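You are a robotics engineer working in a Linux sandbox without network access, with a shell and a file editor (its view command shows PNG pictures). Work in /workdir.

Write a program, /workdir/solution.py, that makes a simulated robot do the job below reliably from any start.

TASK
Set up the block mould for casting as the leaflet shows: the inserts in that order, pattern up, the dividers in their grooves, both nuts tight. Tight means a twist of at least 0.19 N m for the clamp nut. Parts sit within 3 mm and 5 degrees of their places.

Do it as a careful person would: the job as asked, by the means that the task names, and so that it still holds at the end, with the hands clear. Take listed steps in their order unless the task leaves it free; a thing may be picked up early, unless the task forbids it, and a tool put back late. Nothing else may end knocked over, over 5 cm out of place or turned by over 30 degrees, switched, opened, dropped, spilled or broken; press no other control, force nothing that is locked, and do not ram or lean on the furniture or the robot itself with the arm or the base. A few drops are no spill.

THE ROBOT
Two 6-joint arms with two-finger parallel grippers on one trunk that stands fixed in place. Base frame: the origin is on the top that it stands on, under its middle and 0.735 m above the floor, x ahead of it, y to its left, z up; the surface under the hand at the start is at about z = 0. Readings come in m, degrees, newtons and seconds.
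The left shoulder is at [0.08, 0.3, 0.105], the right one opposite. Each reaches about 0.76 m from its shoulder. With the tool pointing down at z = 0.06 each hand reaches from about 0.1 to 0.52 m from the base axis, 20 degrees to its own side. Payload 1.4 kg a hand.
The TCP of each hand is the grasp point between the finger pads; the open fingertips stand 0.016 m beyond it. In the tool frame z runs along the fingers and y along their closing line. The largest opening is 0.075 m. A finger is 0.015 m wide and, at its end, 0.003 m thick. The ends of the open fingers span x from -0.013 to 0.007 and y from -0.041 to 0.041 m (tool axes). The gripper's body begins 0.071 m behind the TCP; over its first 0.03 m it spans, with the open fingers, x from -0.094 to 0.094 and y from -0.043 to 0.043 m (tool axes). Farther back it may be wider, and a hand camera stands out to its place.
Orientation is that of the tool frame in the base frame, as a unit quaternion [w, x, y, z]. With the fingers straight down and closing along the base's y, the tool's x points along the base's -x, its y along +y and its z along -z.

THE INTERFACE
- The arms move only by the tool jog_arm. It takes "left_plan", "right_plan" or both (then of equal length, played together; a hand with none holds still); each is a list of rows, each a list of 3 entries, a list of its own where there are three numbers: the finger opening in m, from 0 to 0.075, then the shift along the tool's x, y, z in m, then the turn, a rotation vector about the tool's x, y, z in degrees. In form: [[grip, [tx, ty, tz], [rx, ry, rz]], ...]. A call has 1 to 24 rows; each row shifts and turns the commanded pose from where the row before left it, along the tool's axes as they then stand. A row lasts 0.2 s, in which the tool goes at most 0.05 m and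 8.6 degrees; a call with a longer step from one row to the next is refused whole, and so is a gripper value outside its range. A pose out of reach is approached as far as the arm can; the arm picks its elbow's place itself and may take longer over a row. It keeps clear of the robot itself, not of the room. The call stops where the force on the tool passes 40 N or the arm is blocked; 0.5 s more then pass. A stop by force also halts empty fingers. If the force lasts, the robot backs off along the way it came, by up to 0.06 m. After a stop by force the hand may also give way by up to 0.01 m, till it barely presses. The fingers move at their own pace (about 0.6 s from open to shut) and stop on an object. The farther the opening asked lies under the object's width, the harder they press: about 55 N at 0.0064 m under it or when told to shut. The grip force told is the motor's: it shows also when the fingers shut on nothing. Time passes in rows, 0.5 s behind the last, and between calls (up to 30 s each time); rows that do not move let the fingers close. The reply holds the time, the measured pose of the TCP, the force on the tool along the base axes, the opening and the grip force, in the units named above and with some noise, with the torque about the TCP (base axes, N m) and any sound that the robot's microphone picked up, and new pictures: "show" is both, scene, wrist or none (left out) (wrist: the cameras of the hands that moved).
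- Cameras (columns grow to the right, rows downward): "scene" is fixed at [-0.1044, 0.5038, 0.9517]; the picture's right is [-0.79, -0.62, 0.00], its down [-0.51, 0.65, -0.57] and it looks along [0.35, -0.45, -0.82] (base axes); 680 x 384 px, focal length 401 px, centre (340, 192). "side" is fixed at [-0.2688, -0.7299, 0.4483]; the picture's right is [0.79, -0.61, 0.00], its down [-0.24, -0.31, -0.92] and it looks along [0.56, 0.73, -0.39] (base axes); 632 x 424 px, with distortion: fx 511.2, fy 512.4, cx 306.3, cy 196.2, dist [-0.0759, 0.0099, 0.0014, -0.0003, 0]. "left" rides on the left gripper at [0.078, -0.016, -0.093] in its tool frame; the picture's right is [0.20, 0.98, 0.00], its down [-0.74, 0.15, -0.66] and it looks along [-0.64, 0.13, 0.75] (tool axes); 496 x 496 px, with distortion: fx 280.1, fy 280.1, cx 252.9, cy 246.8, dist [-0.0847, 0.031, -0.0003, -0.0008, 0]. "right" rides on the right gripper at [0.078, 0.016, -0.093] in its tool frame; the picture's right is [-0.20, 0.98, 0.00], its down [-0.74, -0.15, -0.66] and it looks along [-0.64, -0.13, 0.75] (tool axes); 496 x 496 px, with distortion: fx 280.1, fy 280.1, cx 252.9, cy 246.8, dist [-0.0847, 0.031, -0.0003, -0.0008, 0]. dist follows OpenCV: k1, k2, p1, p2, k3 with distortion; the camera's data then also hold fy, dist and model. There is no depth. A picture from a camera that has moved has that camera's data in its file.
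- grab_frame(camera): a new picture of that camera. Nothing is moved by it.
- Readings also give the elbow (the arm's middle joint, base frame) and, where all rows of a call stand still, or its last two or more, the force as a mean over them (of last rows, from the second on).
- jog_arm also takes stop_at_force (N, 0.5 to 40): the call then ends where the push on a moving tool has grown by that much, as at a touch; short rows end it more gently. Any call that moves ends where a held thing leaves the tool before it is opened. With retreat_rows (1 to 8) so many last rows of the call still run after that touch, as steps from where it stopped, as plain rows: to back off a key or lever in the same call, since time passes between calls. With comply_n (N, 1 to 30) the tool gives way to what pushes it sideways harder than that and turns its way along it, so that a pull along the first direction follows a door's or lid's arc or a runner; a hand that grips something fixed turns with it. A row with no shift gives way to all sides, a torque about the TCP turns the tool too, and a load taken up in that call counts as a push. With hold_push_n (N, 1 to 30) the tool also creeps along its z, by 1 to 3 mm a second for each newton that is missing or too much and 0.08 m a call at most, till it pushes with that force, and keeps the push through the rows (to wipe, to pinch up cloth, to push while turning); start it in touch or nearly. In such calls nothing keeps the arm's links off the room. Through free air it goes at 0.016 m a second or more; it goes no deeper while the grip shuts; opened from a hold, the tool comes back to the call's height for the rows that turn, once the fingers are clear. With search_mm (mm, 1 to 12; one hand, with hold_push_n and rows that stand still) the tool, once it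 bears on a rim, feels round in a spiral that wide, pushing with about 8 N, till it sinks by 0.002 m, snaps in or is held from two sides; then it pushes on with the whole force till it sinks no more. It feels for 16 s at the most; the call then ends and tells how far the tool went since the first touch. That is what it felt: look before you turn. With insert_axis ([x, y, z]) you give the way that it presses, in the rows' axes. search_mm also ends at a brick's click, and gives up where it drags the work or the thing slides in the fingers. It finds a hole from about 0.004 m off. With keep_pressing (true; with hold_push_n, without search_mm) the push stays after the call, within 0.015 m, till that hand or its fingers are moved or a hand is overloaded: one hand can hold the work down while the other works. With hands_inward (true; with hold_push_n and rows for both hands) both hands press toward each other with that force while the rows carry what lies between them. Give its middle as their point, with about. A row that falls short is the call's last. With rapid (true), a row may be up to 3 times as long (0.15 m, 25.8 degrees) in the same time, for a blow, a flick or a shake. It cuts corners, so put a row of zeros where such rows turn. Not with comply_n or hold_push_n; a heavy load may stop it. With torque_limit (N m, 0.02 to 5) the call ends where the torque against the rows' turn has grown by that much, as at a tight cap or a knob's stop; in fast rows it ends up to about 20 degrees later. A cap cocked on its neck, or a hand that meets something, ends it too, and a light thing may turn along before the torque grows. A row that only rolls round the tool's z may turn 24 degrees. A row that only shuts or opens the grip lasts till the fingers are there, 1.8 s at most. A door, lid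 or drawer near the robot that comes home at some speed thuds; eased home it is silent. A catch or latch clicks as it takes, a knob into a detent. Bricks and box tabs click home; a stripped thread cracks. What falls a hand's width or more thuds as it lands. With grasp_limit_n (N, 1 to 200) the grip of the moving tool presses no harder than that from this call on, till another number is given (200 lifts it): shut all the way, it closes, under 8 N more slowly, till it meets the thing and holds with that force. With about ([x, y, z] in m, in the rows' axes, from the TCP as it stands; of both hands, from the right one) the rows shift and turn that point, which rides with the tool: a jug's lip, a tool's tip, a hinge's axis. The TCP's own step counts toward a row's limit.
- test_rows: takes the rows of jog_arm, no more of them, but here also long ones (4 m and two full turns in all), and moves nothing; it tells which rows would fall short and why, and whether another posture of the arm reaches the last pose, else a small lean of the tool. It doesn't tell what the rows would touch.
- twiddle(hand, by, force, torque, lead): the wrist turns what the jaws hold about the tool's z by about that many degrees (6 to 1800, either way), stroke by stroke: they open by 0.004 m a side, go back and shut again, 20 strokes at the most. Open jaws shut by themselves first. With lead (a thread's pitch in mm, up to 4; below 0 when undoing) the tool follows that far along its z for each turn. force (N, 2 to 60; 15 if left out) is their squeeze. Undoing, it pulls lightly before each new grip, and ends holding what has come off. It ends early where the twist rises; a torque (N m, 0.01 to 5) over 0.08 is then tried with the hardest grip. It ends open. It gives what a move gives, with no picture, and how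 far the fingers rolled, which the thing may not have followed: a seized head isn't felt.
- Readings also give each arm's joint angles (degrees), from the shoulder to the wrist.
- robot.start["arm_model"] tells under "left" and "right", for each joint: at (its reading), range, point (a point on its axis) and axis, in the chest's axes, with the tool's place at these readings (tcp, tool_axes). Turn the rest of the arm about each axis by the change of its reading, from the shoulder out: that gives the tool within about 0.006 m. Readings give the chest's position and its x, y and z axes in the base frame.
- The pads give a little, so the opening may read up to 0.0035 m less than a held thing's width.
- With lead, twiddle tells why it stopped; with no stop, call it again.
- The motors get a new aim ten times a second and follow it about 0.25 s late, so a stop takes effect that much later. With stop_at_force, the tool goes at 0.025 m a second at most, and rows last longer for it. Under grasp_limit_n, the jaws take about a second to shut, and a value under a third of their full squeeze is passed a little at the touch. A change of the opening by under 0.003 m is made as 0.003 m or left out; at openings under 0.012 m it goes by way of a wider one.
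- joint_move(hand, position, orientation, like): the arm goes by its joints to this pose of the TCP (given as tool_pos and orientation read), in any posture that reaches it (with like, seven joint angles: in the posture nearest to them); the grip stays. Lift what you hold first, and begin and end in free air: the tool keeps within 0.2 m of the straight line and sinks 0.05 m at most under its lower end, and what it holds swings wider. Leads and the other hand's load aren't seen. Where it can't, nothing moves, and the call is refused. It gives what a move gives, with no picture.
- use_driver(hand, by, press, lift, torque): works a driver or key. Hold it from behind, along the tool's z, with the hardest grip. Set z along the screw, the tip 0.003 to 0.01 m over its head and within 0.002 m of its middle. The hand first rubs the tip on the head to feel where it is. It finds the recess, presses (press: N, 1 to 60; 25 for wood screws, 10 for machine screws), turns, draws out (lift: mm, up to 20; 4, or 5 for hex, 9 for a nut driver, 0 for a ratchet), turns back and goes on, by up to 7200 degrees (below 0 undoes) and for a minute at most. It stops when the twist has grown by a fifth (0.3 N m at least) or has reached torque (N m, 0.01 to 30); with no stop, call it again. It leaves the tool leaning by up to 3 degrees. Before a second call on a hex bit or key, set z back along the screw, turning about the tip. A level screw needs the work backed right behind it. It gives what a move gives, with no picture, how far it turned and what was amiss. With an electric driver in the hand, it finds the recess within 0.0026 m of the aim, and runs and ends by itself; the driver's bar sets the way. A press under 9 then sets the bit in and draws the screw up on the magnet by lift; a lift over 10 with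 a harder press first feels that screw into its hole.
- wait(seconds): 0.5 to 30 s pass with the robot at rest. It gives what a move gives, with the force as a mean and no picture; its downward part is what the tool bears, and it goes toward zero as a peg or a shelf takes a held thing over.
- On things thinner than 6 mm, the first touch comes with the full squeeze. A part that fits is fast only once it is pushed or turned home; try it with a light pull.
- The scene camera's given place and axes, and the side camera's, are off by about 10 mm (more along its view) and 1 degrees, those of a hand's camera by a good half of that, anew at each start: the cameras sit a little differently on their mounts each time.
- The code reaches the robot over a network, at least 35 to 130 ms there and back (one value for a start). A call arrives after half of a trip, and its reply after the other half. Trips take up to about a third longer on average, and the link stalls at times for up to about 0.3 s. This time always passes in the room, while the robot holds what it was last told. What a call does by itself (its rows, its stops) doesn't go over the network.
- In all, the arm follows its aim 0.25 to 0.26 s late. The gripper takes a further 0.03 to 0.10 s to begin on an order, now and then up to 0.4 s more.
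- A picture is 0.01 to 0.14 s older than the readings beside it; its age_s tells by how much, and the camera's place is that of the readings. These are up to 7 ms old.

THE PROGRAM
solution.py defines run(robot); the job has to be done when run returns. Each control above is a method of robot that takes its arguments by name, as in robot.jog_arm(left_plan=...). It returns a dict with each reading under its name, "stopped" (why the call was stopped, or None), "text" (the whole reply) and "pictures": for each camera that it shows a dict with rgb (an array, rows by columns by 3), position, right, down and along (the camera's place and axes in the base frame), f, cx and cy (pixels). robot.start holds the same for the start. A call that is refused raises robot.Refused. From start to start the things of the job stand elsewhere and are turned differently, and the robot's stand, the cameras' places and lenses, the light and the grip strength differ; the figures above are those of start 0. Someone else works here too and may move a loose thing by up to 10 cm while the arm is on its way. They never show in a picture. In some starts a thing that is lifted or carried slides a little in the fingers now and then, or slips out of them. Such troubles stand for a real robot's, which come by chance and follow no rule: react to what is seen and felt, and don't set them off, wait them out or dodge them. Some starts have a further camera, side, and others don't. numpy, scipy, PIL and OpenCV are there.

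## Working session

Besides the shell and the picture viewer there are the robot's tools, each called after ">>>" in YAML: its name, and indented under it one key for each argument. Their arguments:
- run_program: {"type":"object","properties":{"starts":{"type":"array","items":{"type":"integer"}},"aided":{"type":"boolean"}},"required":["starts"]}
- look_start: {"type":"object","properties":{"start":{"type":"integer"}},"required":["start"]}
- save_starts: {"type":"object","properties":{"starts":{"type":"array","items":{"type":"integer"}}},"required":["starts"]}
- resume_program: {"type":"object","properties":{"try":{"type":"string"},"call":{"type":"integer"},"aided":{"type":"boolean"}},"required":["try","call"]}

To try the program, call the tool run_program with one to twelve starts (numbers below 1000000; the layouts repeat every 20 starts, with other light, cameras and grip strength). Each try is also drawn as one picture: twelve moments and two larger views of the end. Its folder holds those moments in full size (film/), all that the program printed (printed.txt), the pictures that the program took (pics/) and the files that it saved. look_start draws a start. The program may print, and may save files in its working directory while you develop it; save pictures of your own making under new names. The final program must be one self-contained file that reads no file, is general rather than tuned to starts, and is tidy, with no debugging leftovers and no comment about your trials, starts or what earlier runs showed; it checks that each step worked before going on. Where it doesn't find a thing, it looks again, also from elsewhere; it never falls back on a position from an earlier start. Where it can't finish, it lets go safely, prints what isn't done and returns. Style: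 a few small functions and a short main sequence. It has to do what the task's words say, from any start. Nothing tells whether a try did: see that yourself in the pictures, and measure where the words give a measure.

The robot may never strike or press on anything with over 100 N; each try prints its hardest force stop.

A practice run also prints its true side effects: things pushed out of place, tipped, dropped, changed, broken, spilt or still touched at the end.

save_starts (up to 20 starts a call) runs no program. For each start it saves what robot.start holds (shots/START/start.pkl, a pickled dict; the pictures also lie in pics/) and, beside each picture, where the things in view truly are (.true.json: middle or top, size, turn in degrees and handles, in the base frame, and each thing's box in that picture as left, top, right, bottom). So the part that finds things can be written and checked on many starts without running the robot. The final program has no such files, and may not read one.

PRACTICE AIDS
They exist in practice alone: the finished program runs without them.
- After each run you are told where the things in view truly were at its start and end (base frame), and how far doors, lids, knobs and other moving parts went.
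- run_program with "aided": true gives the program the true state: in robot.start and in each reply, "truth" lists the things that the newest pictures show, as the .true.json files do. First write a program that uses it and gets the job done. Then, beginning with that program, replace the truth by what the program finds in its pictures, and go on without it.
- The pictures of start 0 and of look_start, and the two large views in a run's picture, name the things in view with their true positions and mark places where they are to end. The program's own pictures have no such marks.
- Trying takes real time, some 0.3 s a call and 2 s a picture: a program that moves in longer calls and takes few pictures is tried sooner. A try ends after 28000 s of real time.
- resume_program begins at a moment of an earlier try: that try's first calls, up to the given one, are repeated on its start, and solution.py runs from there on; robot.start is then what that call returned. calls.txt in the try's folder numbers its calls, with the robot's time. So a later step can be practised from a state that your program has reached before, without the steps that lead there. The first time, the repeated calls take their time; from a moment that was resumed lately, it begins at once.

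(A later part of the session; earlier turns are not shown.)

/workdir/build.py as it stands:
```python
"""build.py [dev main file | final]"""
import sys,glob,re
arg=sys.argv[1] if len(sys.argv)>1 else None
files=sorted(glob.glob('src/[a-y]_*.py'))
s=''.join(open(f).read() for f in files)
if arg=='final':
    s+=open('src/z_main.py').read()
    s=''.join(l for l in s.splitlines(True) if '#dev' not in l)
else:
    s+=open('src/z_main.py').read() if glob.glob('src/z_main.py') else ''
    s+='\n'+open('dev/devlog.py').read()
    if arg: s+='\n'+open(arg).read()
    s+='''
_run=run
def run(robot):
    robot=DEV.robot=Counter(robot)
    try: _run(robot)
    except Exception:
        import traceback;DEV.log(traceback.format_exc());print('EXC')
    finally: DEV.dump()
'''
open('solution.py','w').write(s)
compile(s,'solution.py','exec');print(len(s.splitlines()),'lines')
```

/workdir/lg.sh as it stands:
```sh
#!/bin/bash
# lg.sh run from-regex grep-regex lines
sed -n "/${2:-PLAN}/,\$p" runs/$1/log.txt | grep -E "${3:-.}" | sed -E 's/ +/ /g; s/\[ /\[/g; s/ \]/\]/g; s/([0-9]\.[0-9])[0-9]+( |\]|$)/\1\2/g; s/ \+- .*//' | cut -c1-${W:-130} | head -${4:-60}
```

```bash
cd /workdir; ls -d runs/027*; W=150 ./lg.sh 027_start6 RESUME "RESUME|PLAN|dipped|slid|sunk|RETRY|RESULT|TROUBLE|Error|line" 60
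```

```text
runs/027_start6
RESUME (np.float64(0.0015708203932499483), '/workdir/runs/025_start6/ck296.pkl', 5)
PLAN divider (True, 'right', array([-4.6 , 0. , 43.55, 0. , 166. , 0.]), array([369.59, -4.07, 21.5 , 0. , 0. , -2.6]))
 dipped [-1.2 1.1 -0.8 -0.0 0.3 0.0] [-1.8, -0.8, 0.8]
 slid [2.7 1.9 -1.3 0.1 -0.5 -0.1] [-0.1, -1.6, -1.4]
 sunk TRUE [-1. -0. 27.5] tilt 0 dyaw -1.0
RESULT divider v8 0.8 0.7 proud -1.3 [0.0 -0.1 -1.4 0.6 -0.1 -0.0] TRUE [0. -0. 0.5] tilt 0 dyaw 0.0
PLAN divider (True, 'right', array([-4.6 , 0. , 43.55, 0. , 166. , 0.]), array([366.97, -60.01, 21.5 , 0. , 0. , -2.6]))
 dipped [1.0 3.4 2. 0.1 -0.1 -0.0] [0.0, 0.4, -0.1]
 slid [3.2 1.9 -1.5 0.1 -0.5 0.0] [-0.4, -1.0, -0.6]
 sunk TRUE [-1. -0. 25.5] tilt 1 dyaw 0.0
RESULT divider v17 0.8 0.9 proud -3.5 [0.0 -0.0 -3.5 0.2 -0.1 -0.1] TRUE [1. -0. 0.5] tilt 0 dyaw 0.0
PLAN divider (True, 'right', array([-4.6 , 0. , 43.55, 0. , 166. , 0.]), array([364.35, -115.95, 21.5 , 0. , 0. , -2.6]))
 dipped [0.1 0.5 0.1 0.0 0.1 -0.0] [1.8, 1.8, 0.9]
 slid [4.5 0.9 0.5 0.0 -0.5 -0.2] [1.2, -0.2, 0.8]
 sunk TRUE [-1. 1. 29.5] tilt 1 dyaw 0.0
RESULT divider v26 0.7 0.7 proud -1.8 [0.0 -0.1 -1.9 0.5 -0.1 -0.4] TRUE [-0. 0. 0.5] tilt 0 dyaw 0.0
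PLAN divider (True, 'right', array([-2.69, 0. , 43.4 , 0. , 173. , 0.]), array([361.73, -171.89, 21.5 , 0. , 0. , -2.6]))
 dipped [1.8 0.2 0.1 0.1 -0.4 -0.4] [1.4, 1.9, 0.4]
 slid [4.6 1.2 0.1 0.1 -0.7 -0.0] [2.3, 1.1, 0.7]
 sunk TRUE [-1. 0. 29.5] tilt 0 dyaw 0.0
RESULT divider v33 0.8 0.8 proud -1.2 [0.0 -0.0 -1.2 0.0 -0.1 -0.2] TRUE [-0. 0. 0.5] tilt 0 dyaw 0.0
```

```bash
cd /workdir; python3 build.py
```

```text
1714 lines
```

>>> run_program:
  starts: [23,24,25,29,30,33,37,38,39,40,34,16]
  aided: true

```text
start 23: the program ran to its end; ended at 1677 s after 994 calls; force stops 0; side effects: none; picture: runs/028_start23/film.png
truly, at the start (base frame, m): flower insert middle [0.131, 0.177, 0.01], turned -26.0 degrees; pyramid insert middle [0.234, 0.391, 0.019], turned -180.0 degrees; ring insert middle [0.276, 0.141, 0.019], turned 105.0 degrees; grooved rail middle [0.343, 0.376, 0.029], turned 104.0 degrees; clamp bar middle [0.38, -0.34, 0.021], turned -91.0 degrees; grooved rail middle [0.46, 0.246, 0.029], turned 69.0 degrees; clamp bar middle [0.44, -0.34, 0.021], turned -89.0 degrees; divider middle [0.26, -0.255, 0.029], turned -90.0 degrees; divider middle [0.26, -0.3, 0.029], turned -90.0 degrees; divider middle [0.26, -0.345, 0.029], turned -90.0 degrees; divider middle [0.26, -0.39, 0.029], turned -90.0 degrees; clamp nut middle [0.173, -0.476, 0.017], turned 123.0 degrees; clamp nut middle [0.325, -0.298, 0.017], turned 123.0 degrees; block mould work board middle [0.35, -0.04, 0.011], turned -90.0 degrees; mould base middle [0.33, -0.04, 0.045], turned -90.0 degrees; leaflet middle [0.654, -0.066, 0.133], turned -87.0 degrees
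truly, at the end (base frame, m): flower insert middle [0.33, 0.016, 0.027], turned -90.0 degrees; pyramid insert middle [0.33, -0.04, 0.027], turned 180.0 degrees; ring insert middle [0.329, -0.096, 0.027], turned 90.0 degrees; grooved rail middle [0.366, -0.04, 0.042], turned 90.0 degrees; clamp bar middle [0.291, -0.04, 0.066], turned -90.0 degrees; grooved rail middle [0.293, -0.04, 0.042], turned -90.0 degrees; clamp bar middle [0.368, -0.04, 0.066], turned 90.0 degrees; divider middle [0.33, 0.044, 0.042], turned -90.0 degrees; divider middle [0.33, -0.012, 0.042], turned -90.0 degrees; divider middle [0.329, -0.068, 0.042], turned -90.0 degrees; divider middle [0.328, -0.124, 0.042], turned -90.0 degrees; clamp nut middle [0.292, -0.04, 0.078], turned 19.0 degrees; clamp nut middle [0.368, -0.04, 0.078], turned 174.0 degrees
The mould is set up.

start 24: the program ran to its end; ended at 1471 s after 872 calls; force stops 0; side effects: none; picture: runs/028_start24/film.png
truly, at the start (base frame, m): flower insert middle [0.215, 0.085, 0.017], turned 64.0 degrees; pyramid insert middle [0.27, 0.285, 0.019], turned 101.0 degrees; ring insert middle [0.308, 0.15, 0.019], turned -151.0 degrees; grooved rail middle [0.409, 0.276, 0.029], turned 81.0 degrees; clamp bar middle [0.43, -0.39, 0.021], turned -91.0 degrees; grooved rail middle [0.51, 0.222, 0.029], turned 76.0 degrees; clamp bar middle [0.49, -0.39, 0.021], turned -89.0 degrees; divider middle [0.31, -0.305, 0.029], turned -90.0 degrees; divider middle [0.31, -0.35, 0.029], turned -90.0 degrees; divider middle [0.31, -0.395, 0.029], turned -90.0 degrees; divider middle [0.31, -0.44, 0.029], turned -90.0 degrees; clamp nut middle [0.186, -0.466, 0.008], turned -102.0 degrees; clamp nut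 middle [0.579, -0.393, 0.017], turned -4.0 degrees; mould base middle [0.38, -0.09, 0.045], turned -90.0 degrees; block mould work board middle [0.4, -0.09, 0.011], turned -90.0 degrees
truly, at the end (base frame, m): flower insert middle [0.381, -0.034, 0.027], turned 0.0 degrees; pyramid insert middle [0.381, -0.09, 0.027], turned 180.0 degrees; ring insert middle [0.381, -0.146, 0.027], turned -90.0 degrees; grooved rail middle [0.417, -0.09, 0.042], turned 90.0 degrees; clamp bar middle [0.343, -0.09, 0.066], turned 90.0 degrees; grooved rail middle [0.344, -0.09, 0.042], turned -90.0 degrees; clamp bar middle [0.419, -0.09, 0.066], turned 90.0 degrees; divider middle [0.382, -0.174, 0.042], turned -90.0 degrees; divider middle [0.381, -0.118, 0.042], turned -90.0 degrees; divider middle [0.38, -0.061, 0.042], turned -90.0 degrees; divider middle [0.382, -0.006, 0.042], turned -90.0 degrees; clamp nut middle [0.419, -0.09, 0.078], turned -38.0 degrees; clamp nut middle [0.39, -0.085, 0.048], turned 59.0 degrees
Stopped: no nut was found. Not done: nut.

start 25: the program ran to its end; ended at 1875 s after 1034 calls; force stops 0; side effects: none; picture: runs/028_start25/film.png
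truly, at the start (base frame, m): flower insert middle [0.241, 0.232, 0.019], turned 75.0 degrees; pyramid insert middle [0.15, 0.445, 0.015], turned -107.0 degrees; ring insert middle [0.175, 0.365, 0.019], turned 163.0 degrees; grooved rail middle [0.346, 0.474, 0.029], turned -64.0 degrees; clamp bar middle [0.38, -0.24, 0.021], turned -91.0 degrees; grooved rail middle [0.506, 0.304, 0.029], turned 102.0 degrees; clamp bar middle [0.44, -0.24, 0.021], turned -89.0 degrees; divider middle [0.26, -0.155, 0.029], turned -90.0 degrees; divider middle [0.26, -0.2, 0.029], turned -90.0 degrees; divider middle [0.26, -0.245, 0.029], turned -90.0 degrees; divider middle [0.26, -0.29, 0.029], turned -90.0 degrees; clamp nut middle [0.289, -0.124, 0.017], turned 176.0 degrees; clamp nut middle [0.49, -0.308, 0.017], turned -38.0 degrees; mould base middle [0.33, 0.06, 0.045], turned -90.0 degrees; block mould work board middle [0.35, 0.06, 0.011], turned -90.0 degrees; leaflet middle [0.655, 0.06, 0.133], turned -90.0 degrees
truly, at the end (base frame, m): flower insert middle [0.331, 0.118, 0.027], turned 0.0 degrees; pyramid insert middle [0.331, 0.062, 0.027], turned 90.0 degrees; ring insert middle [0.331, 0.006, 0.027], turned 90.0 degrees; grooved rail middle [0.294, 0.062, 0.042], turned -90.0 degrees; clamp bar middle [0.369, 0.061, 0.066], turned -90.0 degrees; grooved rail middle [0.367, 0.062, 0.042], turned 90.0 degrees; clamp bar middle [0.293, 0.062, 0.066], turned -90.0 degrees; divider middle [0.331, 0.146, 0.042], turned -90.0 degrees; divider middle [0.33, 0.09, 0.042], turned -90.0 degrees; divider middle [0.331, 0.034, 0.042], turned -90.0 degrees; divider middle [0.33, -0.022, 0.042], turned -90.0 degrees; clamp nut middle [0.369, 0.062, 0.078], turned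 -54.0 degrees; clamp nut middle [0.293, 0.062, 0.078], turned 32.0 degrees
The mould is set up.

start 29: the program ran to its end; ended at 1447 s after 853 calls; force stops 0; side effects: none; picture: runs/028_start29/film.png
truly, at the start (base frame, m): flower insert middle [0.224, 0.365, 0.019], turned 9.0 degrees; pyramid insert middle [0.221, 0.477, 0.019], turned -32.0 degrees; ring insert middle [0.209, 0.243, 0.016], turned -169.0 degrees; grooved rail middle [0.425, 0.399, 0.029], turned -94.0 degrees; clamp bar middle [0.43, -0.24, 0.021], turned -91.0 degrees; grooved rail middle [0.567, 0.343, 0.029], turned -23.0 degrees; clamp bar middle [0.49, -0.24, 0.021], turned -89.0 degrees; divider middle [0.31, -0.155, 0.029], turned -90.0 degrees; divider middle [0.31, -0.2, 0.029], turned -90.0 degrees; divider middle [0.31, -0.245, 0.029], turned -90.0 degrees; divider middle [0.31, -0.29, 0.029], turned -90.0 degrees; clamp nut middle [0.221, -0.4, 0.01], turned 97.0 degrees; clamp nut middle [0.381, -0.331, 0.017], turned 138.0 degrees; mould base middle [0.38, 0.06, 0.045], turned -90.0 degrees; block mould work board middle [0.4, 0.06, 0.011], turned -90.0 degrees; leaflet middle [0.705, 0.06, 0.133], turned -90.0 degrees
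truly, at the end (base frame, m): flower insert middle [0.381, 0.117, 0.027], turned -180.0 degrees; pyramid insert middle [0.381, 0.061, 0.027], turned -90.0 degrees; ring insert middle [0.381, 0.005, 0.027], turned 90.0 degrees; grooved rail middle [0.417, 0.06, 0.042], turned 90.0 degrees; clamp bar middle [0.418, 0.06, 0.066], turned -90.0 degrees; grooved rail middle [0.344, 0.06, 0.042], turned -90.0 degrees; clamp bar middle [0.343, 0.06, 0.066], turned -90.0 degrees; divider middle [0.382, 0.144, 0.042], turned -90.0 degrees; divider middle [0.381, 0.088, 0.042], turned -90.0 degrees; divider middle [0.381, 0.032, 0.042], turned -90.0 degrees; divider middle [0.381, -0.024, 0.042], turned -90.0 degrees; clamp nut middle [0.343, 0.061, 0.078], turned -166.0 degrees; clamp nut middle [0.419, 0.06, 0.078], turned 5.0 degrees
The mould is set up.

start 30: the program ran to its end; ended at 1245 s after 871 calls; force stops 0; side effects: none; picture: runs/028_start30/film.png
truly, at the start (base frame, m): flower insert middle [0.272, 0.506, 0.019], turned 50.0 degrees; pyramid insert middle [0.177, 0.547, 0.019], turned 117.0 degrees; ring insert middle [0.212, 0.037, 0.019], turned 41.0 degrees; grooved rail middle [0.352, 0.405, 0.029], turned -89.0 degrees; clamp bar middle [0.38, -0.19, 0.021], turned -91.0 degrees; grooved rail middle [0.411, 0.372, 0.029], turned 94.0 degrees; clamp bar middle [0.44, -0.19, 0.021], turned -89.0 degrees; divider middle [0.26, -0.105, 0.029], turned -90.0 degrees; divider middle [0.26, -0.15, 0.029], turned -90.0 degrees; divider middle [0.26, -0.195, 0.029], turned -90.0 degrees; divider middle [0.26, -0.24, 0.029], turned -90.0 degrees; clamp nut middle [0.206, -0.278, 0.017], turned -95.0 degrees; clamp nut middle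 [0.377, -0.334, 0.017], turned -54.0 degrees; mould base middle [0.33, 0.11, 0.045], turned -90.0 degrees; block mould work board middle [0.35, 0.11, 0.011], turned -90.0 degrees; leaflet middle [0.652, 0.069, 0.133], turned -89.0 degrees
truly, at the end (base frame, m): flower insert middle [0.33, 0.168, 0.027], turned -90.0 degrees; pyramid insert middle [0.33, 0.111, 0.027], turned 90.0 degrees; ring insert middle [0.33, 0.055, 0.027], turned 0.0 degrees; grooved rail middle [0.367, 0.11, 0.042], turned 90.0 degrees; clamp bar middle [0.292, 0.111, 0.066], turned -90.0 degrees; grooved rail middle [0.293, 0.111, 0.042], turned -90.0 degrees; clamp bar middle [0.368, 0.111, 0.066], turned -90.0 degrees; divider middle [0.33, 0.195, 0.042], turned -90.0 degrees; divider middle [0.331, 0.139, 0.042], turned -90.0 degrees; divider middle [0.331, 0.083, 0.042], turned -91.0 degrees; divider middle [0.331, 0.027, 0.042], turned -90.0 degrees; clamp nut middle [0.292, 0.111, 0.078], turned 46.0 degrees; clamp nut middle [0.368, 0.111, 0.078], turned -117.0 degrees; mould base middle [0.33, 0.111, 0.045], turned -90.0 degrees
The mould is set up.

start 33: the program ran to its end; ended at 3370 s after 1906 calls; force stops 1, the hardest at 40 N; side effects: none; picture: runs/028_start33/film.png
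truly, at the start (base frame, m): flower insert middle [0.326, 0.351, 0.019], turned -14.0 degrees; pyramid insert middle [0.203, 0.249, 0.015], turned 180.0 degrees; ring insert middle [0.273, 0.263, 0.019], turned -82.0 degrees; grooved rail middle [0.419, 0.394, 0.029], turned 96.0 degrees; clamp bar middle [0.43, -0.24, 0.021], turned -91.0 degrees; grooved rail middle [0.549, 0.3, 0.029], turned 75.0 degrees; clamp bar middle [0.49, -0.24, 0.021], turned -89.0 degrees; divider middle [0.31, -0.155, 0.029], turned -90.0 degrees; divider middle [0.31, -0.2, 0.029], turned -90.0 degrees; divider middle [0.31, -0.245, 0.029], turned -90.0 degrees; divider middle [0.31, -0.29, 0.029], turned -90.0 degrees; clamp nut middle [0.32, -0.374, 0.017], turned 125.0 degrees; clamp nut middle [0.383, -0.36, 0.017], turned 58.0 degrees; mould base middle [0.38, 0.06, 0.045], turned -90.0 degrees; block mould work board middle [0.4, 0.06, 0.011], turned -90.0 degrees; leaflet middle [0.716, 0.102, 0.133], turned -90.0 degrees
truly, at the end (base frame, m): flower insert middle [0.374, 0.134, 0.027], turned -88.0 degrees; pyramid insert middle [0.377, 0.077, 0.027], turned -178.0 degrees; ring insert middle [0.379, 0.022, 0.027], turned -178.0 degrees; grooved rail middle [0.413, 0.079, 0.042], turned 92.0 degrees; clamp bar middle [0.414, 0.079, 0.066], turned -88.0 degrees; grooved rail middle [0.34, 0.076, 0.042], turned -88.0 degrees; clamp bar middle [0.339, 0.076, 0.066], turned -88.0 degrees; divider middle [0.374, 0.162, 0.042], turned -87.0 degrees; divider middle [0.376, 0.106, 0.042], turned -87.0 degrees; divider middle [0.379, 0.05, 0.042], turned -87.0 degrees; divider middle [0.379, -0.006, 0.042], turned -88.0 degrees; clamp nut middle [0.503, 0.046, 0.022], turned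 41.0 degrees; clamp nut middle [0.415, 0.079, 0.078], turned -138.0 degrees
Stopped: the nut could not be placed. Not done: nut.

start 37: the program ran to its end; ended at 1681 s after 1054 calls; force stops 0; side effects: none; picture: runs/028_start37/film.png
truly, at the start (base frame, m): flower insert middle [0.252, 0.23, 0.019], turned -20.0 degrees; pyramid insert middle [0.316, 0.46, 0.019], turned 58.0 degrees; ring insert middle [0.156, 0.481, 0.01], turned -8.0 degrees; grooved rail middle [0.402, 0.405, 0.029], turned -89.0 degrees; clamp bar middle [0.43, -0.19, 0.021], turned -91.0 degrees; grooved rail middle [0.454, 0.516, 0.029], turned -97.0 degrees; clamp bar middle [0.49, -0.19, 0.021], turned -89.0 degrees; divider middle [0.31, -0.105, 0.029], turned -90.0 degrees; divider middle [0.31, -0.15, 0.029], turned -90.0 degrees; divider middle [0.31, -0.195, 0.029], turned -90.0 degrees; divider middle [0.31, -0.24, 0.029], turned -90.0 degrees; clamp nut middle [0.247, -0.309, 0.017], turned -136.0 degrees; clamp nut middle [0.362, -0.338, 0.017], turned -15.0 degrees; mould base middle [0.38, 0.11, 0.045], turned -90.0 degrees; block mould work board middle [0.4, 0.11, 0.011], turned -90.0 degrees; leaflet middle [0.703, 0.128, 0.133], turned -91.0 degrees
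truly, at the end (base frame, m): flower insert middle [0.381, 0.167, 0.027], turned -90.0 degrees; pyramid insert middle [0.381, 0.11, 0.027], turned 90.0 degrees; ring insert middle [0.38, 0.054, 0.027], turned 90.0 degrees; grooved rail middle [0.344, 0.11, 0.042], turned -90.0 degrees; clamp bar middle [0.342, 0.11, 0.066], turned -90.0 degrees; grooved rail middle [0.416, 0.11, 0.042], turned 90.0 degrees; clamp bar middle [0.418, 0.11, 0.066], turned -90.0 degrees; divider middle [0.381, 0.194, 0.042], turned -90.0 degrees; divider middle [0.38, 0.138, 0.042], turned -90.0 degrees; divider middle [0.38, 0.082, 0.042], turned -90.0 degrees; divider middle [0.38, 0.026, 0.042], turned -91.0 degrees; clamp nut middle [0.342, 0.111, 0.078], turned -152.0 degrees; clamp nut middle [0.418, 0.11, 0.078], turned 56.0 degrees; mould base middle [0.38, 0.11, 0.045], turned -90.0 degrees
The mould is set up.

start 38: the program ran to its end; ended at 1762 s after 1055 calls; force stops 0; side effects: none; picture: runs/028_start38/film.png
truly, at the start (base frame, m): flower insert middle [0.245, 0.142, 0.019], turned -133.0 degrees; pyramid insert middle [0.235, 0.307, 0.019], turned 173.0 degrees; ring insert middle [0.249, 0.032, 0.019], turned -107.0 degrees; grooved rail middle [0.402, 0.255, 0.029], turned -89.0 degrees; clamp bar middle [0.43, -0.34, 0.021], turned -91.0 degrees; grooved rail middle [0.503, 0.225, 0.029], turned 54.0 degrees; clamp bar middle [0.49, -0.34, 0.021], turned -89.0 degrees; divider middle [0.31, -0.255, 0.029], turned -90.0 degrees; divider middle [0.31, -0.3, 0.029], turned -90.0 degrees; divider middle [0.31, -0.345, 0.029], turned -90.0 degrees; divider middle [0.31, -0.39, 0.029], turned -90.0 degrees; clamp nut middle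 [0.179, -0.131, 0.008], turned -146.0 degrees; clamp nut middle [0.375, -0.387, 0.017], turned 150.0 degrees; block mould work board middle [0.4, -0.04, 0.011], turned -90.0 degrees; mould base middle [0.38, -0.04, 0.045], turned -90.0 degrees; leaflet middle [0.711, -0.063, 0.133], turned -89.0 degrees
truly, at the end (base frame, m): flower insert middle [0.378, 0.017, 0.027], turned -180.0 degrees; pyramid insert middle [0.378, -0.04, 0.027], turned 90.0 degrees; ring insert middle [0.378, -0.096, 0.027], turned -90.0 degrees; grooved rail middle [0.414, -0.04, 0.042], turned 90.0 degrees; clamp bar middle [0.339, -0.04, 0.066], turned -90.0 degrees; grooved rail middle [0.341, -0.041, 0.042], turned -90.0 degrees; clamp bar middle [0.415, -0.039, 0.066], turned 90.0 degrees; divider middle [0.379, -0.068, 0.042], turned -90.0 degrees; divider middle [0.379, -0.012, 0.042], turned -90.0 degrees; divider middle [0.379, -0.124, 0.042], turned -90.0 degrees; divider middle [0.379, 0.044, 0.042], turned -90.0 degrees; clamp nut middle [0.34, -0.04, 0.078], turned -158.0 degrees; clamp nut middle [0.416, -0.04, 0.078], turned 172.0 degrees
The mould is set up.

start 39: the program ran to its end; ended at 1961 s after 1113 calls; force stops 0; side effects: none; picture: runs/028_start39/film.png
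truly, at the start (base frame, m): flower insert middle [0.259, 0.256, 0.019], turned 99.0 degrees; pyramid insert middle [0.333, 0.341, 0.019], turned 173.0 degrees; ring insert middle [0.125, 0.092, 0.01], turned 170.0 degrees; grooved rail middle [0.417, 0.248, 0.029], turned 73.0 degrees; clamp bar middle [0.43, -0.39, 0.021], turned -91.0 degrees; grooved rail middle [0.533, 0.209, 0.029], turned 116.0 degrees; clamp bar middle [0.49, -0.39, 0.021], turned -89.0 degrees; divider middle [0.31, -0.305, 0.029], turned -90.0 degrees; divider middle [0.31, -0.35, 0.029], turned -90.0 degrees; divider middle [0.31, -0.395, 0.029], turned -90.0 degrees; divider middle [0.31, -0.44, 0.029], turned -90.0 degrees; clamp nut middle [0.318, -0.509, 0.017], turned -58.0 degrees; clamp nut middle [0.374, -0.394, 0.017], turned -42.0 degrees; block mould work board middle [0.4, -0.09, 0.011], turned -90.0 degrees; mould base middle [0.38, -0.09, 0.045], turned -90.0 degrees; leaflet middle [0.714, -0.106, 0.133], turned -90.0 degrees
truly, at the end (base frame, m): flower insert middle [0.378, -0.034, 0.027], turned -1.0 degrees; pyramid insert middle [0.378, -0.09, 0.027], turned 179.0 degrees; ring insert middle [0.376, -0.146, 0.027], turned 89.0 degrees; grooved rail middle [0.34, -0.089, 0.042], turned -91.0 degrees; clamp bar middle [0.339, -0.089, 0.066], turned -91.0 degrees; grooved rail middle [0.413, -0.09, 0.042], turned 89.0 degrees; clamp bar middle [0.415, -0.091, 0.066], turned 89.0 degrees; divider middle [0.376, -0.174, 0.042], turned -91.0 degrees; divider middle [0.376, -0.118, 0.042], turned -91.0 degrees; divider middle [0.379, -0.006, 0.042], turned -91.0 degrees; divider middle [0.377, -0.062, 0.042], turned -91.0 degrees; clamp nut middle [0.415, -0.091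, 0.078], turned -14.0 degrees; clamp nut middle [0.339, -0.09, 0.078], turned -4.0 degrees
The mould is set up.

start 40: the program ran to its end; ended at 1522 s after 976 calls; force stops 0; side effects: none; picture: runs/028_start40/film.png
truly, at the start (base frame, m): flower insert middle [0.171, 0.205, 0.019], turned -82.0 degrees; pyramid insert middle [0.162, 0.373, 0.017], turned 146.0 degrees; ring insert middle [0.15, -0.075, 0.014], turned 90.0 degrees; grooved rail middle [0.341, 0.423, 0.029], turned -85.0 degrees; clamp bar middle [0.38, -0.29, 0.021], turned -91.0 degrees; grooved rail middle [0.506, 0.352, 0.029], turned 165.0 degrees; clamp bar middle [0.44, -0.29, 0.021], turned -89.0 degrees; divider middle [0.26, -0.205, 0.029], turned -90.0 degrees; divider middle [0.26, -0.25, 0.029], turned -90.0 degrees; divider middle [0.26, -0.295, 0.029], turned -90.0 degrees; divider middle [0.26, -0.34, 0.029], turned -90.0 degrees; clamp nut middle [0.16, -0.415, 0.01], turned 81.0 degrees; clamp nut middle [0.355, -0.449, 0.011], turned -164.0 degrees; mould base middle [0.33, 0.01, 0.045], turned -90.0 degrees; block mould work board middle [0.35, 0.01, 0.011], turned -90.0 degrees; leaflet middle [0.653, -0.005, 0.133], turned -90.0 degrees
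truly, at the end (base frame, m): flower insert middle [0.331, 0.067, 0.027], turned -90.0 degrees; pyramid insert middle [0.331, 0.01, 0.027], turned -91.0 degrees; ring insert middle [0.33, -0.045, 0.027], turned -1.0 degrees; grooved rail middle [0.294, 0.011, 0.042], turned -90.0 degrees; clamp bar middle [0.368, 0.01, 0.066], turned -90.0 degrees; grooved rail middle [0.366, 0.01, 0.042], turned 90.0 degrees; clamp bar middle [0.293, 0.011, 0.066], turned -90.0 degrees; divider middle [0.33, 0.095, 0.042], turned -90.0 degrees; divider middle [0.33, -0.073, 0.042], turned -91.0 degrees; divider middle [0.33, -0.017, 0.042], turned -90.0 degrees; divider middle [0.33, 0.039, 0.042], turned -90.0 degrees; clamp nut middle [0.292, 0.011, 0.078], turned -7.0 degrees; clamp nut middle [0.368, 0.011, 0.078], turned -88.0 degrees
The mould is set up.

start 34: the program ran to its end; ended at 498 s after 1104 calls; force stops 0; side effects: none; picture: runs/028_start34/film.png
truly, at the start (base frame, m): flower insert middle [0.176, 0.491, 0.019], turned -179.0 degrees; pyramid insert middle [0.15, 0.338, 0.014], turned 93.0 degrees; ring insert middle [0.203, 0.051, 0.019], turned 122.0 degrees; grooved rail middle [0.316, 0.39, 0.029], turned 39.0 degrees; clamp bar middle [0.38, -0.24, 0.021], turned -91.0 degrees; grooved rail middle [0.497, 0.377, 0.029], turned 91.0 degrees; clamp bar middle [0.44, -0.24, 0.021], turned -89.0 degrees; divider middle [0.26, -0.155, 0.029], turned -90.0 degrees; divider middle [0.26, -0.2, 0.029], turned -90.0 degrees; divider middle [0.26, -0.245, 0.029], turned -90.0 degrees; divider middle [0.26, -0.29, 0.029], turned -90.0 degrees; clamp nut middle [0.201, -0.379, 0.017], turned 77.0 degrees; clamp nut middle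 [0.294, -0.399, 0.012], turned -42.0 degrees; mould base middle [0.33, 0.06, 0.045], turned -90.0 degrees; block mould work board middle [0.35, 0.06, 0.011], turned -90.0 degrees; leaflet middle [0.657, 0.094, 0.133], turned -90.0 degrees
truly, at the end (base frame, m): flower insert middle [0.331, 0.117, 0.027], turned 0.0 degrees; pyramid insert middle [0.15, 0.338, 0.014], turned 92.0 degrees; ring insert middle [0.203, 0.051, 0.019], turned 122.0 degrees; grooved rail middle [0.319, 0.379, 0.029], turned 23.0 degrees; clamp bar middle [0.38, -0.24, 0.021], turned -91.0 degrees; grooved rail middle [0.497, 0.377, 0.029], turned 91.0 degrees; clamp bar middle [0.44, -0.24, 0.021], turned -89.0 degrees; divider middle [0.26, -0.155, 0.029], turned -90.0 degrees; divider middle [0.26, -0.2, 0.029], turned -90.0 degrees; divider middle [0.26, -0.245, 0.029], turned -90.0 degrees; divider middle [0.26, -0.29, 0.029], turned -90.0 degrees; clamp nut middle [0.201, -0.379, 0.017], turned 77.0 degrees; clamp nut middle [0.293, -0.399, 0.012], turned -44.0 degrees
Stopped: no pyramid insert was found. Not done: pyramid insert, ring insert, rail, rail, divider, divider, divider, divider, clamp bar, clamp bar, nut, nut.

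start 16: the program ran to its end; ended at 1370 s after 751 calls; force stops 0; side effects: none; picture: runs/028_start16/film.png
truly, at the start (base frame, m): flower insert middle [0.24, 0.248, 0.019], turned -24.0 degrees; pyramid insert middle [0.231, 0.447, 0.019], turned -112.0 degrees; ring insert middle [0.326, 0.466, 0.017], turned 12.0 degrees; grooved rail middle [0.39, 0.283, 0.029], turned -79.0 degrees; clamp bar middle [0.43, -0.29, 0.021], turned -91.0 degrees; grooved rail middle [0.517, 0.396, 0.029], turned -75.0 degrees; clamp bar middle [0.49, -0.29, 0.021], turned -89.0 degrees; divider middle [0.31, -0.205, 0.029], turned -90.0 degrees; divider middle [0.31, -0.25, 0.029], turned -90.0 degrees; divider middle [0.31, -0.295, 0.029], turned -90.0 degrees; divider middle [0.31, -0.34, 0.029], turned -90.0 degrees; clamp nut middle [0.278, -0.074, 0.017], turned -169.0 degrees; clamp nut middle [0.554, -0.342, 0.017], turned -151.0 degrees; mould base middle [0.38, 0.01, 0.045], turned -90.0 degrees; block mould work board middle [0.4, 0.01, 0.011], turned -90.0 degrees; leaflet middle [0.701, 0.046, 0.133], turned -89.0 degrees
truly, at the end (base frame, m): flower insert middle [0.38, 0.068, 0.027], turned -90.0 degrees; pyramid insert middle [0.38, 0.012, 0.027], turned -91.0 degrees; ring insert middle [0.379, -0.044, 0.027], turned 179.0 degrees; grooved rail middle [0.416, 0.01, 0.042], turned 90.0 degrees; clamp bar middle [0.418, 0.01, 0.066], turned -90.0 degrees; grooved rail middle [0.343, 0.012, 0.042], turned -90.0 degrees; clamp bar middle [0.342, 0.011, 0.066], turned 90.0 degrees; divider middle [0.38, 0.095, 0.042], turned -91.0 degrees; divider middle [0.379, -0.073, 0.042], turned -91.0 degrees; divider middle [0.38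, 0.039, 0.042], turned -91.0 degrees; divider middle [0.379, -0.017, 0.042], turned -91.0 degrees; clamp nut middle [0.342, 0.011, 0.078], turned -16.0 degrees; clamp nut middle [0.418, 0.011, 0.078], turned -22.0 degrees
The mould is set up.
```

```bash
cd /workdir; for s in 23 24 25 29 30 33 37 38 39 40 34 16; do echo $s $(grep -E "RETRY|TROUBLE" runs/028_start$s/log.txt | sed -E 's/ TRUE.*//' | sort | uniq -c | tr -s ' ' | tr '\n' ';'); done; W=170 ./lg.sh 028_start24 "CHECKPOINT 12" "PLAN|pick|closed|held|RETRY|TROUBLE|seen|jog|down|RESULT|SOUND|off" 50
```

```text
23 2 RETRY clamp bar; 8 RETRY rail; 3 RETRY ring insert; 1 TROUBLE the fingers met something; 1 TROUBLE the rail does not go in;
24 1 RETRY clamp bar; 1 RETRY flower insert; 1 RETRY rail; 1 TROUBLE the nut is not in its place; 4 TROUBLE the nut is not where it was;
25 2 RETRY clamp bar; 1 RETRY divider; 11 RETRY rail; 1 TROUBLE the rail does not go in;
29
30 1 TROUBLE the nut is not in the fingers;
33 1 RETRY divider; 24 RETRY nut; 3 TROUBLE a pose is out of reach; 1 TROUBLE in putting back; 3 TROUBLE the fingers met something; 4 TROUBLE the nut does not go in; 2 TROUBLE the nut is not in the fingers; 2 TROUBLE the nut is not where it was;
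37 12 RETRY ring insert; 1 TROUBLE the fingers met something; 2 TROUBLE the ring insert does not go in; 1 TROUBLE the ring insert is not where it was;
38 6 RETRY divider; 1 RETRY pyramid insert; 1 RETRY rail; 1 TROUBLE the divider does not go in; 1 TROUBLE the fingers met something;
39 1 RETRY divider; 4 RETRY pyramid insert; 8 RETRY rail; 2 RETRY ring insert; 1 TROUBLE a pose is out of reach; 4 TROUBLE the fingers met something; 1 TROUBLE the rail does not go in;
40 2 RETRY divider;
34 2 TROUBLE the fingers met something; 7 TROUBLE the pyramid insert is not in the fingers;
16 1 RETRY divider;
PLAN nut (False, 'left', array([-6.31, 0. , 18.39, 157.43, -0. , 87.2]), array([254.35, 31.01, 12.5 , 23.41, 12.92, -120.4]))
TROUBLE the nut is not where it was TRUE [-0.8 -0.5 0.] tilt 90
 seen v161 nut 0.5 0.4 tilt 98 0 TRUE [-2.3 2.3 1.2] tilt 90
PLAN nut (False, 'right', array([-6.31, 0. , 18.39, 157.43, -0. , 87.2]), array([243.21, -149.79, 12.5 , 6.19, 21.41, -31.8]))
TROUBLE the nut is not where it was TRUE [-2.3 2.3 1.2] tilt 90
 seen v164 nut 0.5 0.5 tilt 78 0 TRUE [0.3 -2.6 2.6] tilt 90
 seen v164 nut 0.7 0.6 tilt 45 1 TRUE [1.4 0.6 -0.4] tilt 0
PLAN nut (False, 'right', array([-8.69, -2.33, 9. , -11.77, 89.44, 11.7]), array([241.32, -87.17, 22.6 , 25.25, 87.4 , -25.2]))
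PLAN nut (False, 'left', array([-4.69, -2.71, 25.61, -146.69, -39.3 , -69.9]), array([255.4 , 29.87, 12.5 , 29.11, 7.2 , -149.7]))
TROUBLE the nut is not where it was TRUE [-1.1 0.4 -1.6] tilt 90
 seen v169 nut 0.5 0.6 tilt 96 0 TRUE [-0. -0.4 -1.4] tilt 90
PLAN nut (False, 'right', array([-5.24, -1.4 , 19.11, -155.56, -20.48, -74.2]), array([242.02, -208.69, 12.5 , 11.94, 19.78, -61.4]))
TROUBLE the nut is not where it was TRUE [-0. -0.4 -1.4] tilt 90
```

```bash
cd /workdir; W=170 ./lg.sh 028_start33 "CHECKPOINT 11" "PLAN|pick|closed|RETRY|TROUBLE|seen|jog|RESULT|SOUND|MOULD|CHECK|SWEEP" 90
```

```text
CHECKPOINT 11 clamp bar call 470 t 837.7
PLAN nut (True, 'right', array([-0.63, -0.36, 20.81, -166.49, -44.61, -29.3]), array([429.03, 35.59, 69.5 , 0. , 0. , 77.4]))
 pick v119 fit 0.9 tilt 1 TRUE [-1. 1.6 4.5] tilt 0
 closed 25.0 54.0 [-1.1 0. 1.9 -0. -0. -0.]
TROUBLE a pose is out of reach TRUE [-0.7 0.5 1.9] tilt 0
MOULD [0. 0. 0. 0. 0. -0.]
 seen v126 nut 0.7 0.6 tilt 3 0 TRUE [-12.6 -12.3 12.6] tilt 0
 seen v126 nut 0.7 0.6 tilt 122 0 TRUE [12.8 -0.7 32.5] tilt 0
PLAN nut (True, 'right', array([3.93, 3.93, 19.01, 156.63, 64.88, -29.0]), array([429.03, 35.59, 69.5 , -0. , -0. , -177.5]))
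 pick v128 fit 0.7 tilt 3 TRUE [-1.6 2.2 2.] tilt 0
 closed 25.7 53.7 [-0.0 -0. 0.7 -0. -0.3 -0.]
RETRY nut TRUE [1. 2. 22.5] tilt 3
RETRY nut TRUE [1. 2. 22.5] tilt 3
RETRY nut TRUE [1. 1. 22.5] tilt 4
RETRY nut TRUE [1. 1. 22.5] tilt 3
RETRY nut TRUE [2. 1. 22.5] tilt 1
RETRY nut TRUE [2. 2. 22.5] tilt 2
TROUBLE the nut does not go in TRUE [-1.4 -1.1 -0.5] tilt 2
MOULD [0. 0. 0. 0. 0. -0.]
 seen v167 nut 0.8 0.7 tilt 1 0 TRUE [4.1 3.3 2.7] tilt 0
PLAN nut (True, 'right', array([5.56, -0. , 19.01, -176.99, 0. , 32.8]), array([429.03, 35.59, 69.5 , -0. , -0. , -132.5]))
 pick v169 fit 0.8 tilt 5 TRUE [3.4 -0.3 -0.4] tilt 0
 closed 24.5 53.8 [-0.2 0. -0.5 0. 0.4 0.]
RETRY nut TRUE [4. 4. 22.5] tilt 5
RETRY nut TRUE [4. 5. 22.5] tilt 5
RETRY nut TRUE [4. 4. 22.5] tilt 5
RETRY nut TRUE [5. 4. 22.5] tilt 5
RETRY nut TRUE [5. 4. 22.5] tilt 5
RETRY nut TRUE [4. 4. 22.5] tilt 4
TROUBLE the nut does not go in TRUE [0.7 0.9 -1.3] tilt 3
MOULD [0. 0. 0. 0. 0. -0.]
 seen v208 nut 0.7 0.7 tilt 2 0 TRUE [4.1 4.4 1.3] tilt 0
PLAN nut (True, 'right', array([-5.56, 0. , 19.01, 0. , 159. , 0.]), array([429.03, 35.59, 69.5 , 0. , 0. , 47.4]))
 pick v210 fit 0.8 tilt 5 TRUE [2. 1.7 -0.1] tilt 0
 closed 24.5 54.0 [-0.0 0. -0.0 0. -0.2 0.]
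RETRY nut TRUE [3. 3. 22.5] tilt 5
RETRY nut TRUE [3. 4. 22.5] tilt 5
RETRY nut TRUE [3. 4. 22.5] tilt 5
RETRY nut TRUE [3. 4. 22.5] tilt 5
RETRY nut TRUE [3. 4. 22.5] tilt 5
RETRY nut TRUE [3. 4. 22.5] tilt 5
TROUBLE the nut does not go in TRUE [-0.6 0.3 -1.5] tilt 4
MOULD [0. 0. 0. 0. 0. -0.]
 seen v249 nut 0.7 0.7 tilt 2 0 TRUE [2.1 3.9 1.8] tilt 0
PLAN nut (True, 'right', array([-5.56, 0. , 19.01, 0. , 159. , 0.]), array([429.03, 35.59, 69.5 , 0. , 0. , 47.4]))
 pick v251 fit 0.9 tilt 3 TRUE [2. 1.3 -3.] tilt 0
 closed 25.7 53.7 [-0.4 0. -0.5 0. -0.0 0.]
RETRY nut TRUE [1. 3. 22.5] tilt 4
RETRY nut TRUE [2. 3. 22.5] tilt 4
RETRY nut TRUE [2. 3. 22.5] tilt 4
RETRY nut TRUE [2. 3. 22.5] tilt 4
RETRY nut TRUE [2. 3. 22.5] tilt 4
RETRY nut TRUE [3. 3. 22.5] tilt 4
TROUBLE the nut does not go in TRUE [-0.7 -0.3 -1.] tilt 3
 jog right 14 {} F [0.3, -0.2, 0.2] t 2310.4 | stopped in row 4 (right hand): the force on the tool passed its limit at 40 N (the readings are from after the stop); the c
TROUBLE in putting back
MOULD [0. 0. 0. 0. 0. -0.]
 seen v290 nut 0.8 0.7 tilt 4 0 TRUE [-4.8 -0.2 2.3] tilt 0
PLAN nut (True, 'right', array([6.21, 1.66, 18.27, 169.76, 22.35, -42.3]), array([429.03, 35.59, 69.5 , -0. , -0. , -147.5]))
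PLAN nut (True, 'right', array([-6.21, -1.66, 18.27, -19.86, 150.86, 4.9]), array([429.03, 35.59, 69.5 , 0. , 0. , 32.4]))
 pick v293 fit 0.7 tilt 4 TRUE [-0. 0.1 2.4] tilt 0
 closed 25.4 53.9 [-0.5 -0. 0.4 -0. -0.1 0.]
RESULT nut v301 0.6 0.7 proud 1.4 [-0.3 -0.2 0.9 -0.4 1.8 -0.] TRUE [0. -0.7 -0.] tilt 0
SWEEP left 5 pitch 7
TROUBLE the nut is not in the fingers TRUE [0. -0.7 0.5] tilt 0
SWEEP left 5 pitch 0
 jog left 5 {'torque_limit': 0.2} F [3.8, -0.3, 3.4] t 3016.0 | stopped in row 5 (left hand): the torque grew by the amount asked; the commanded pose is now the measured 
CHECKPOINT 12 nut call 1789 t 3057.5
PLAN nut (False, 'left', array([2.78, 4.81, 19.01, 144.97, 83.7 , -26.8]), array([273.79, -31.22, 9.5 , 0. , 0. , 62.4]))
PLAN nut (True, 'right', array([3.22, -5.57, 18.27, -140.61, 81.18, 35.0]), array([353.1 , 32.29, 69.5 , 0. , 0. , -27.5]))
TROUBLE the nut is not where it was TRUE [-3.6 0.3 1.6] tilt 0
MOULD [0. 0. 0. 0. 0. -0.]
 seen v382 nut 0.7 0.6 tilt 121 0 TRUE [12.1 1.4 27.4] tilt 0
 seen v382 nut 0.8 0.6 tilt 37 0 TRUE [-6.5 -1. 4.1] tilt 43
PLAN nut (False, 'left', array([-7.41, 0. , 23.69, 149.23, -0. , 100.6]), array([266.05, 87.06, 12.5 , -6.24, 21.4 , 32.0]))
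TROUBLE the nut is not where it was TRUE [12.1 1.4 27.4] tilt 0
MOULD [0. 0. 0. 0. 0. -0.]
 seen v385 nut 0.7 0.5 tilt 40 0 TRUE [-5.8 3.8 4.7] tilt 43
PLAN nut (False, 'right', array([-5.57, -5.57, 16.52, -53.51, 129.19, 20.5]), array([268.57, 88.67, 9.5 , 0. , 0. , 2.4]))
 pick v387 fit 0.7 tilt 42 TRUE [6.2 -24.6 -3.3] tilt 43
TROUBLE a pose is out of reach TRUE [6.2 -24.6 -3.3] tilt 43
MOULD [0. 0. 0. 0. 0. -0.]
 seen v389 nut 0.7 0.6 tilt 43 0 TRUE [-1. -1. 2.] tilt 43
PLAN nut (False, 'right', array([-0. , -7.88, 16.52, -102.8 , 102.8 , 39.4]), array([268.57, 88.67, 9.5 , 0. , 0. , 2.4]))
 pick v391 fit 0.7 tilt 45 TRUE [-0.4 0.4 0.9] tilt 43
TROUBLE the fingers met something TRUE [1.7 1.3 2.9] tilt 90
MOULD [0. 0. 0. 0. 0. -0.]
 seen v393 nut 0.6 0.6 tilt 89 0 TRUE [0.3 -0.2 2.4] tilt 90
PLAN nut (False, 'right', array([-4.69, -2.71, 19.11, -146.69, -39.3 , -69.9]), array([272.18, -28.69, 12.5 , 11.04, 20.11, -56.7]))
PLAN nut (True, 'left', array([-4.55, 4.55, 18.27, 58.73, 141.79, -14.6]), array([353.1 , 32.29, 69.5 , 0. , 0. , -42.5]))
```

```bash
cd /workdir; ls; wc -l src/*.py; cat lg.sh; ls runs | tail -30
```

```text
Ts.pkl
bak
build.py
cal.pkl
db.pkl
dev
ed.py
fit0.py
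geo.py
lg.sh
lib.py
mont.py
ov.py
pics
runs
shots
solution.py
src
st.py
start0
t.py
t2.py
t3.py
t8.py
t9.py
tb2.py
tb3.py
tb4.py
tbias.py
tc.py
tfind.py
tm.py
tpl.py
tplan.py
tr1.py
treach.py
truth.py
tsurv.py
v
   85 src/a_core.py
   96 src/b_shapes.py
   34 src/c_links.py
  143 src/c_parts.py
  208 src/d_view.py
  184 src/e_arm.py
  152 src/f_cell.py
  193 src/f_search.py
  104 src/g_plan.py
  248 src/h_act.py
   75 src/i_nut.py
  116 src/z_main.py
 1638 total
#!/bin/bash
# lg.sh run from-regex grep-regex lines
sed -n "/${2:-PLAN}/,\$p" runs/$1/log.txt | grep -E "${3:-.}" | sed -E 's/ +/ /g; s/\[ /\[/g; s/ \]/\]/g; s/([0-9]\.[0-9])[0-9]+( |\]|$)/\1\2/g; s/ \+- .*//' | cut -c1-${W:-130} | head -${4:-60}
020_start7
020_start8
021_start14
022_start8
023_start8
024_start8
025_start1
025_start11
025_start12
025_start14
025_start15
025_start16
025_start2
025_start6
025_start7
025_start8
026_start14
027_start6
028_start16
028_start23
028_start24
028_start25
028_start29
028_start30
028_start33
028_start34
028_start37
028_start38
028_start39
028_start40
```

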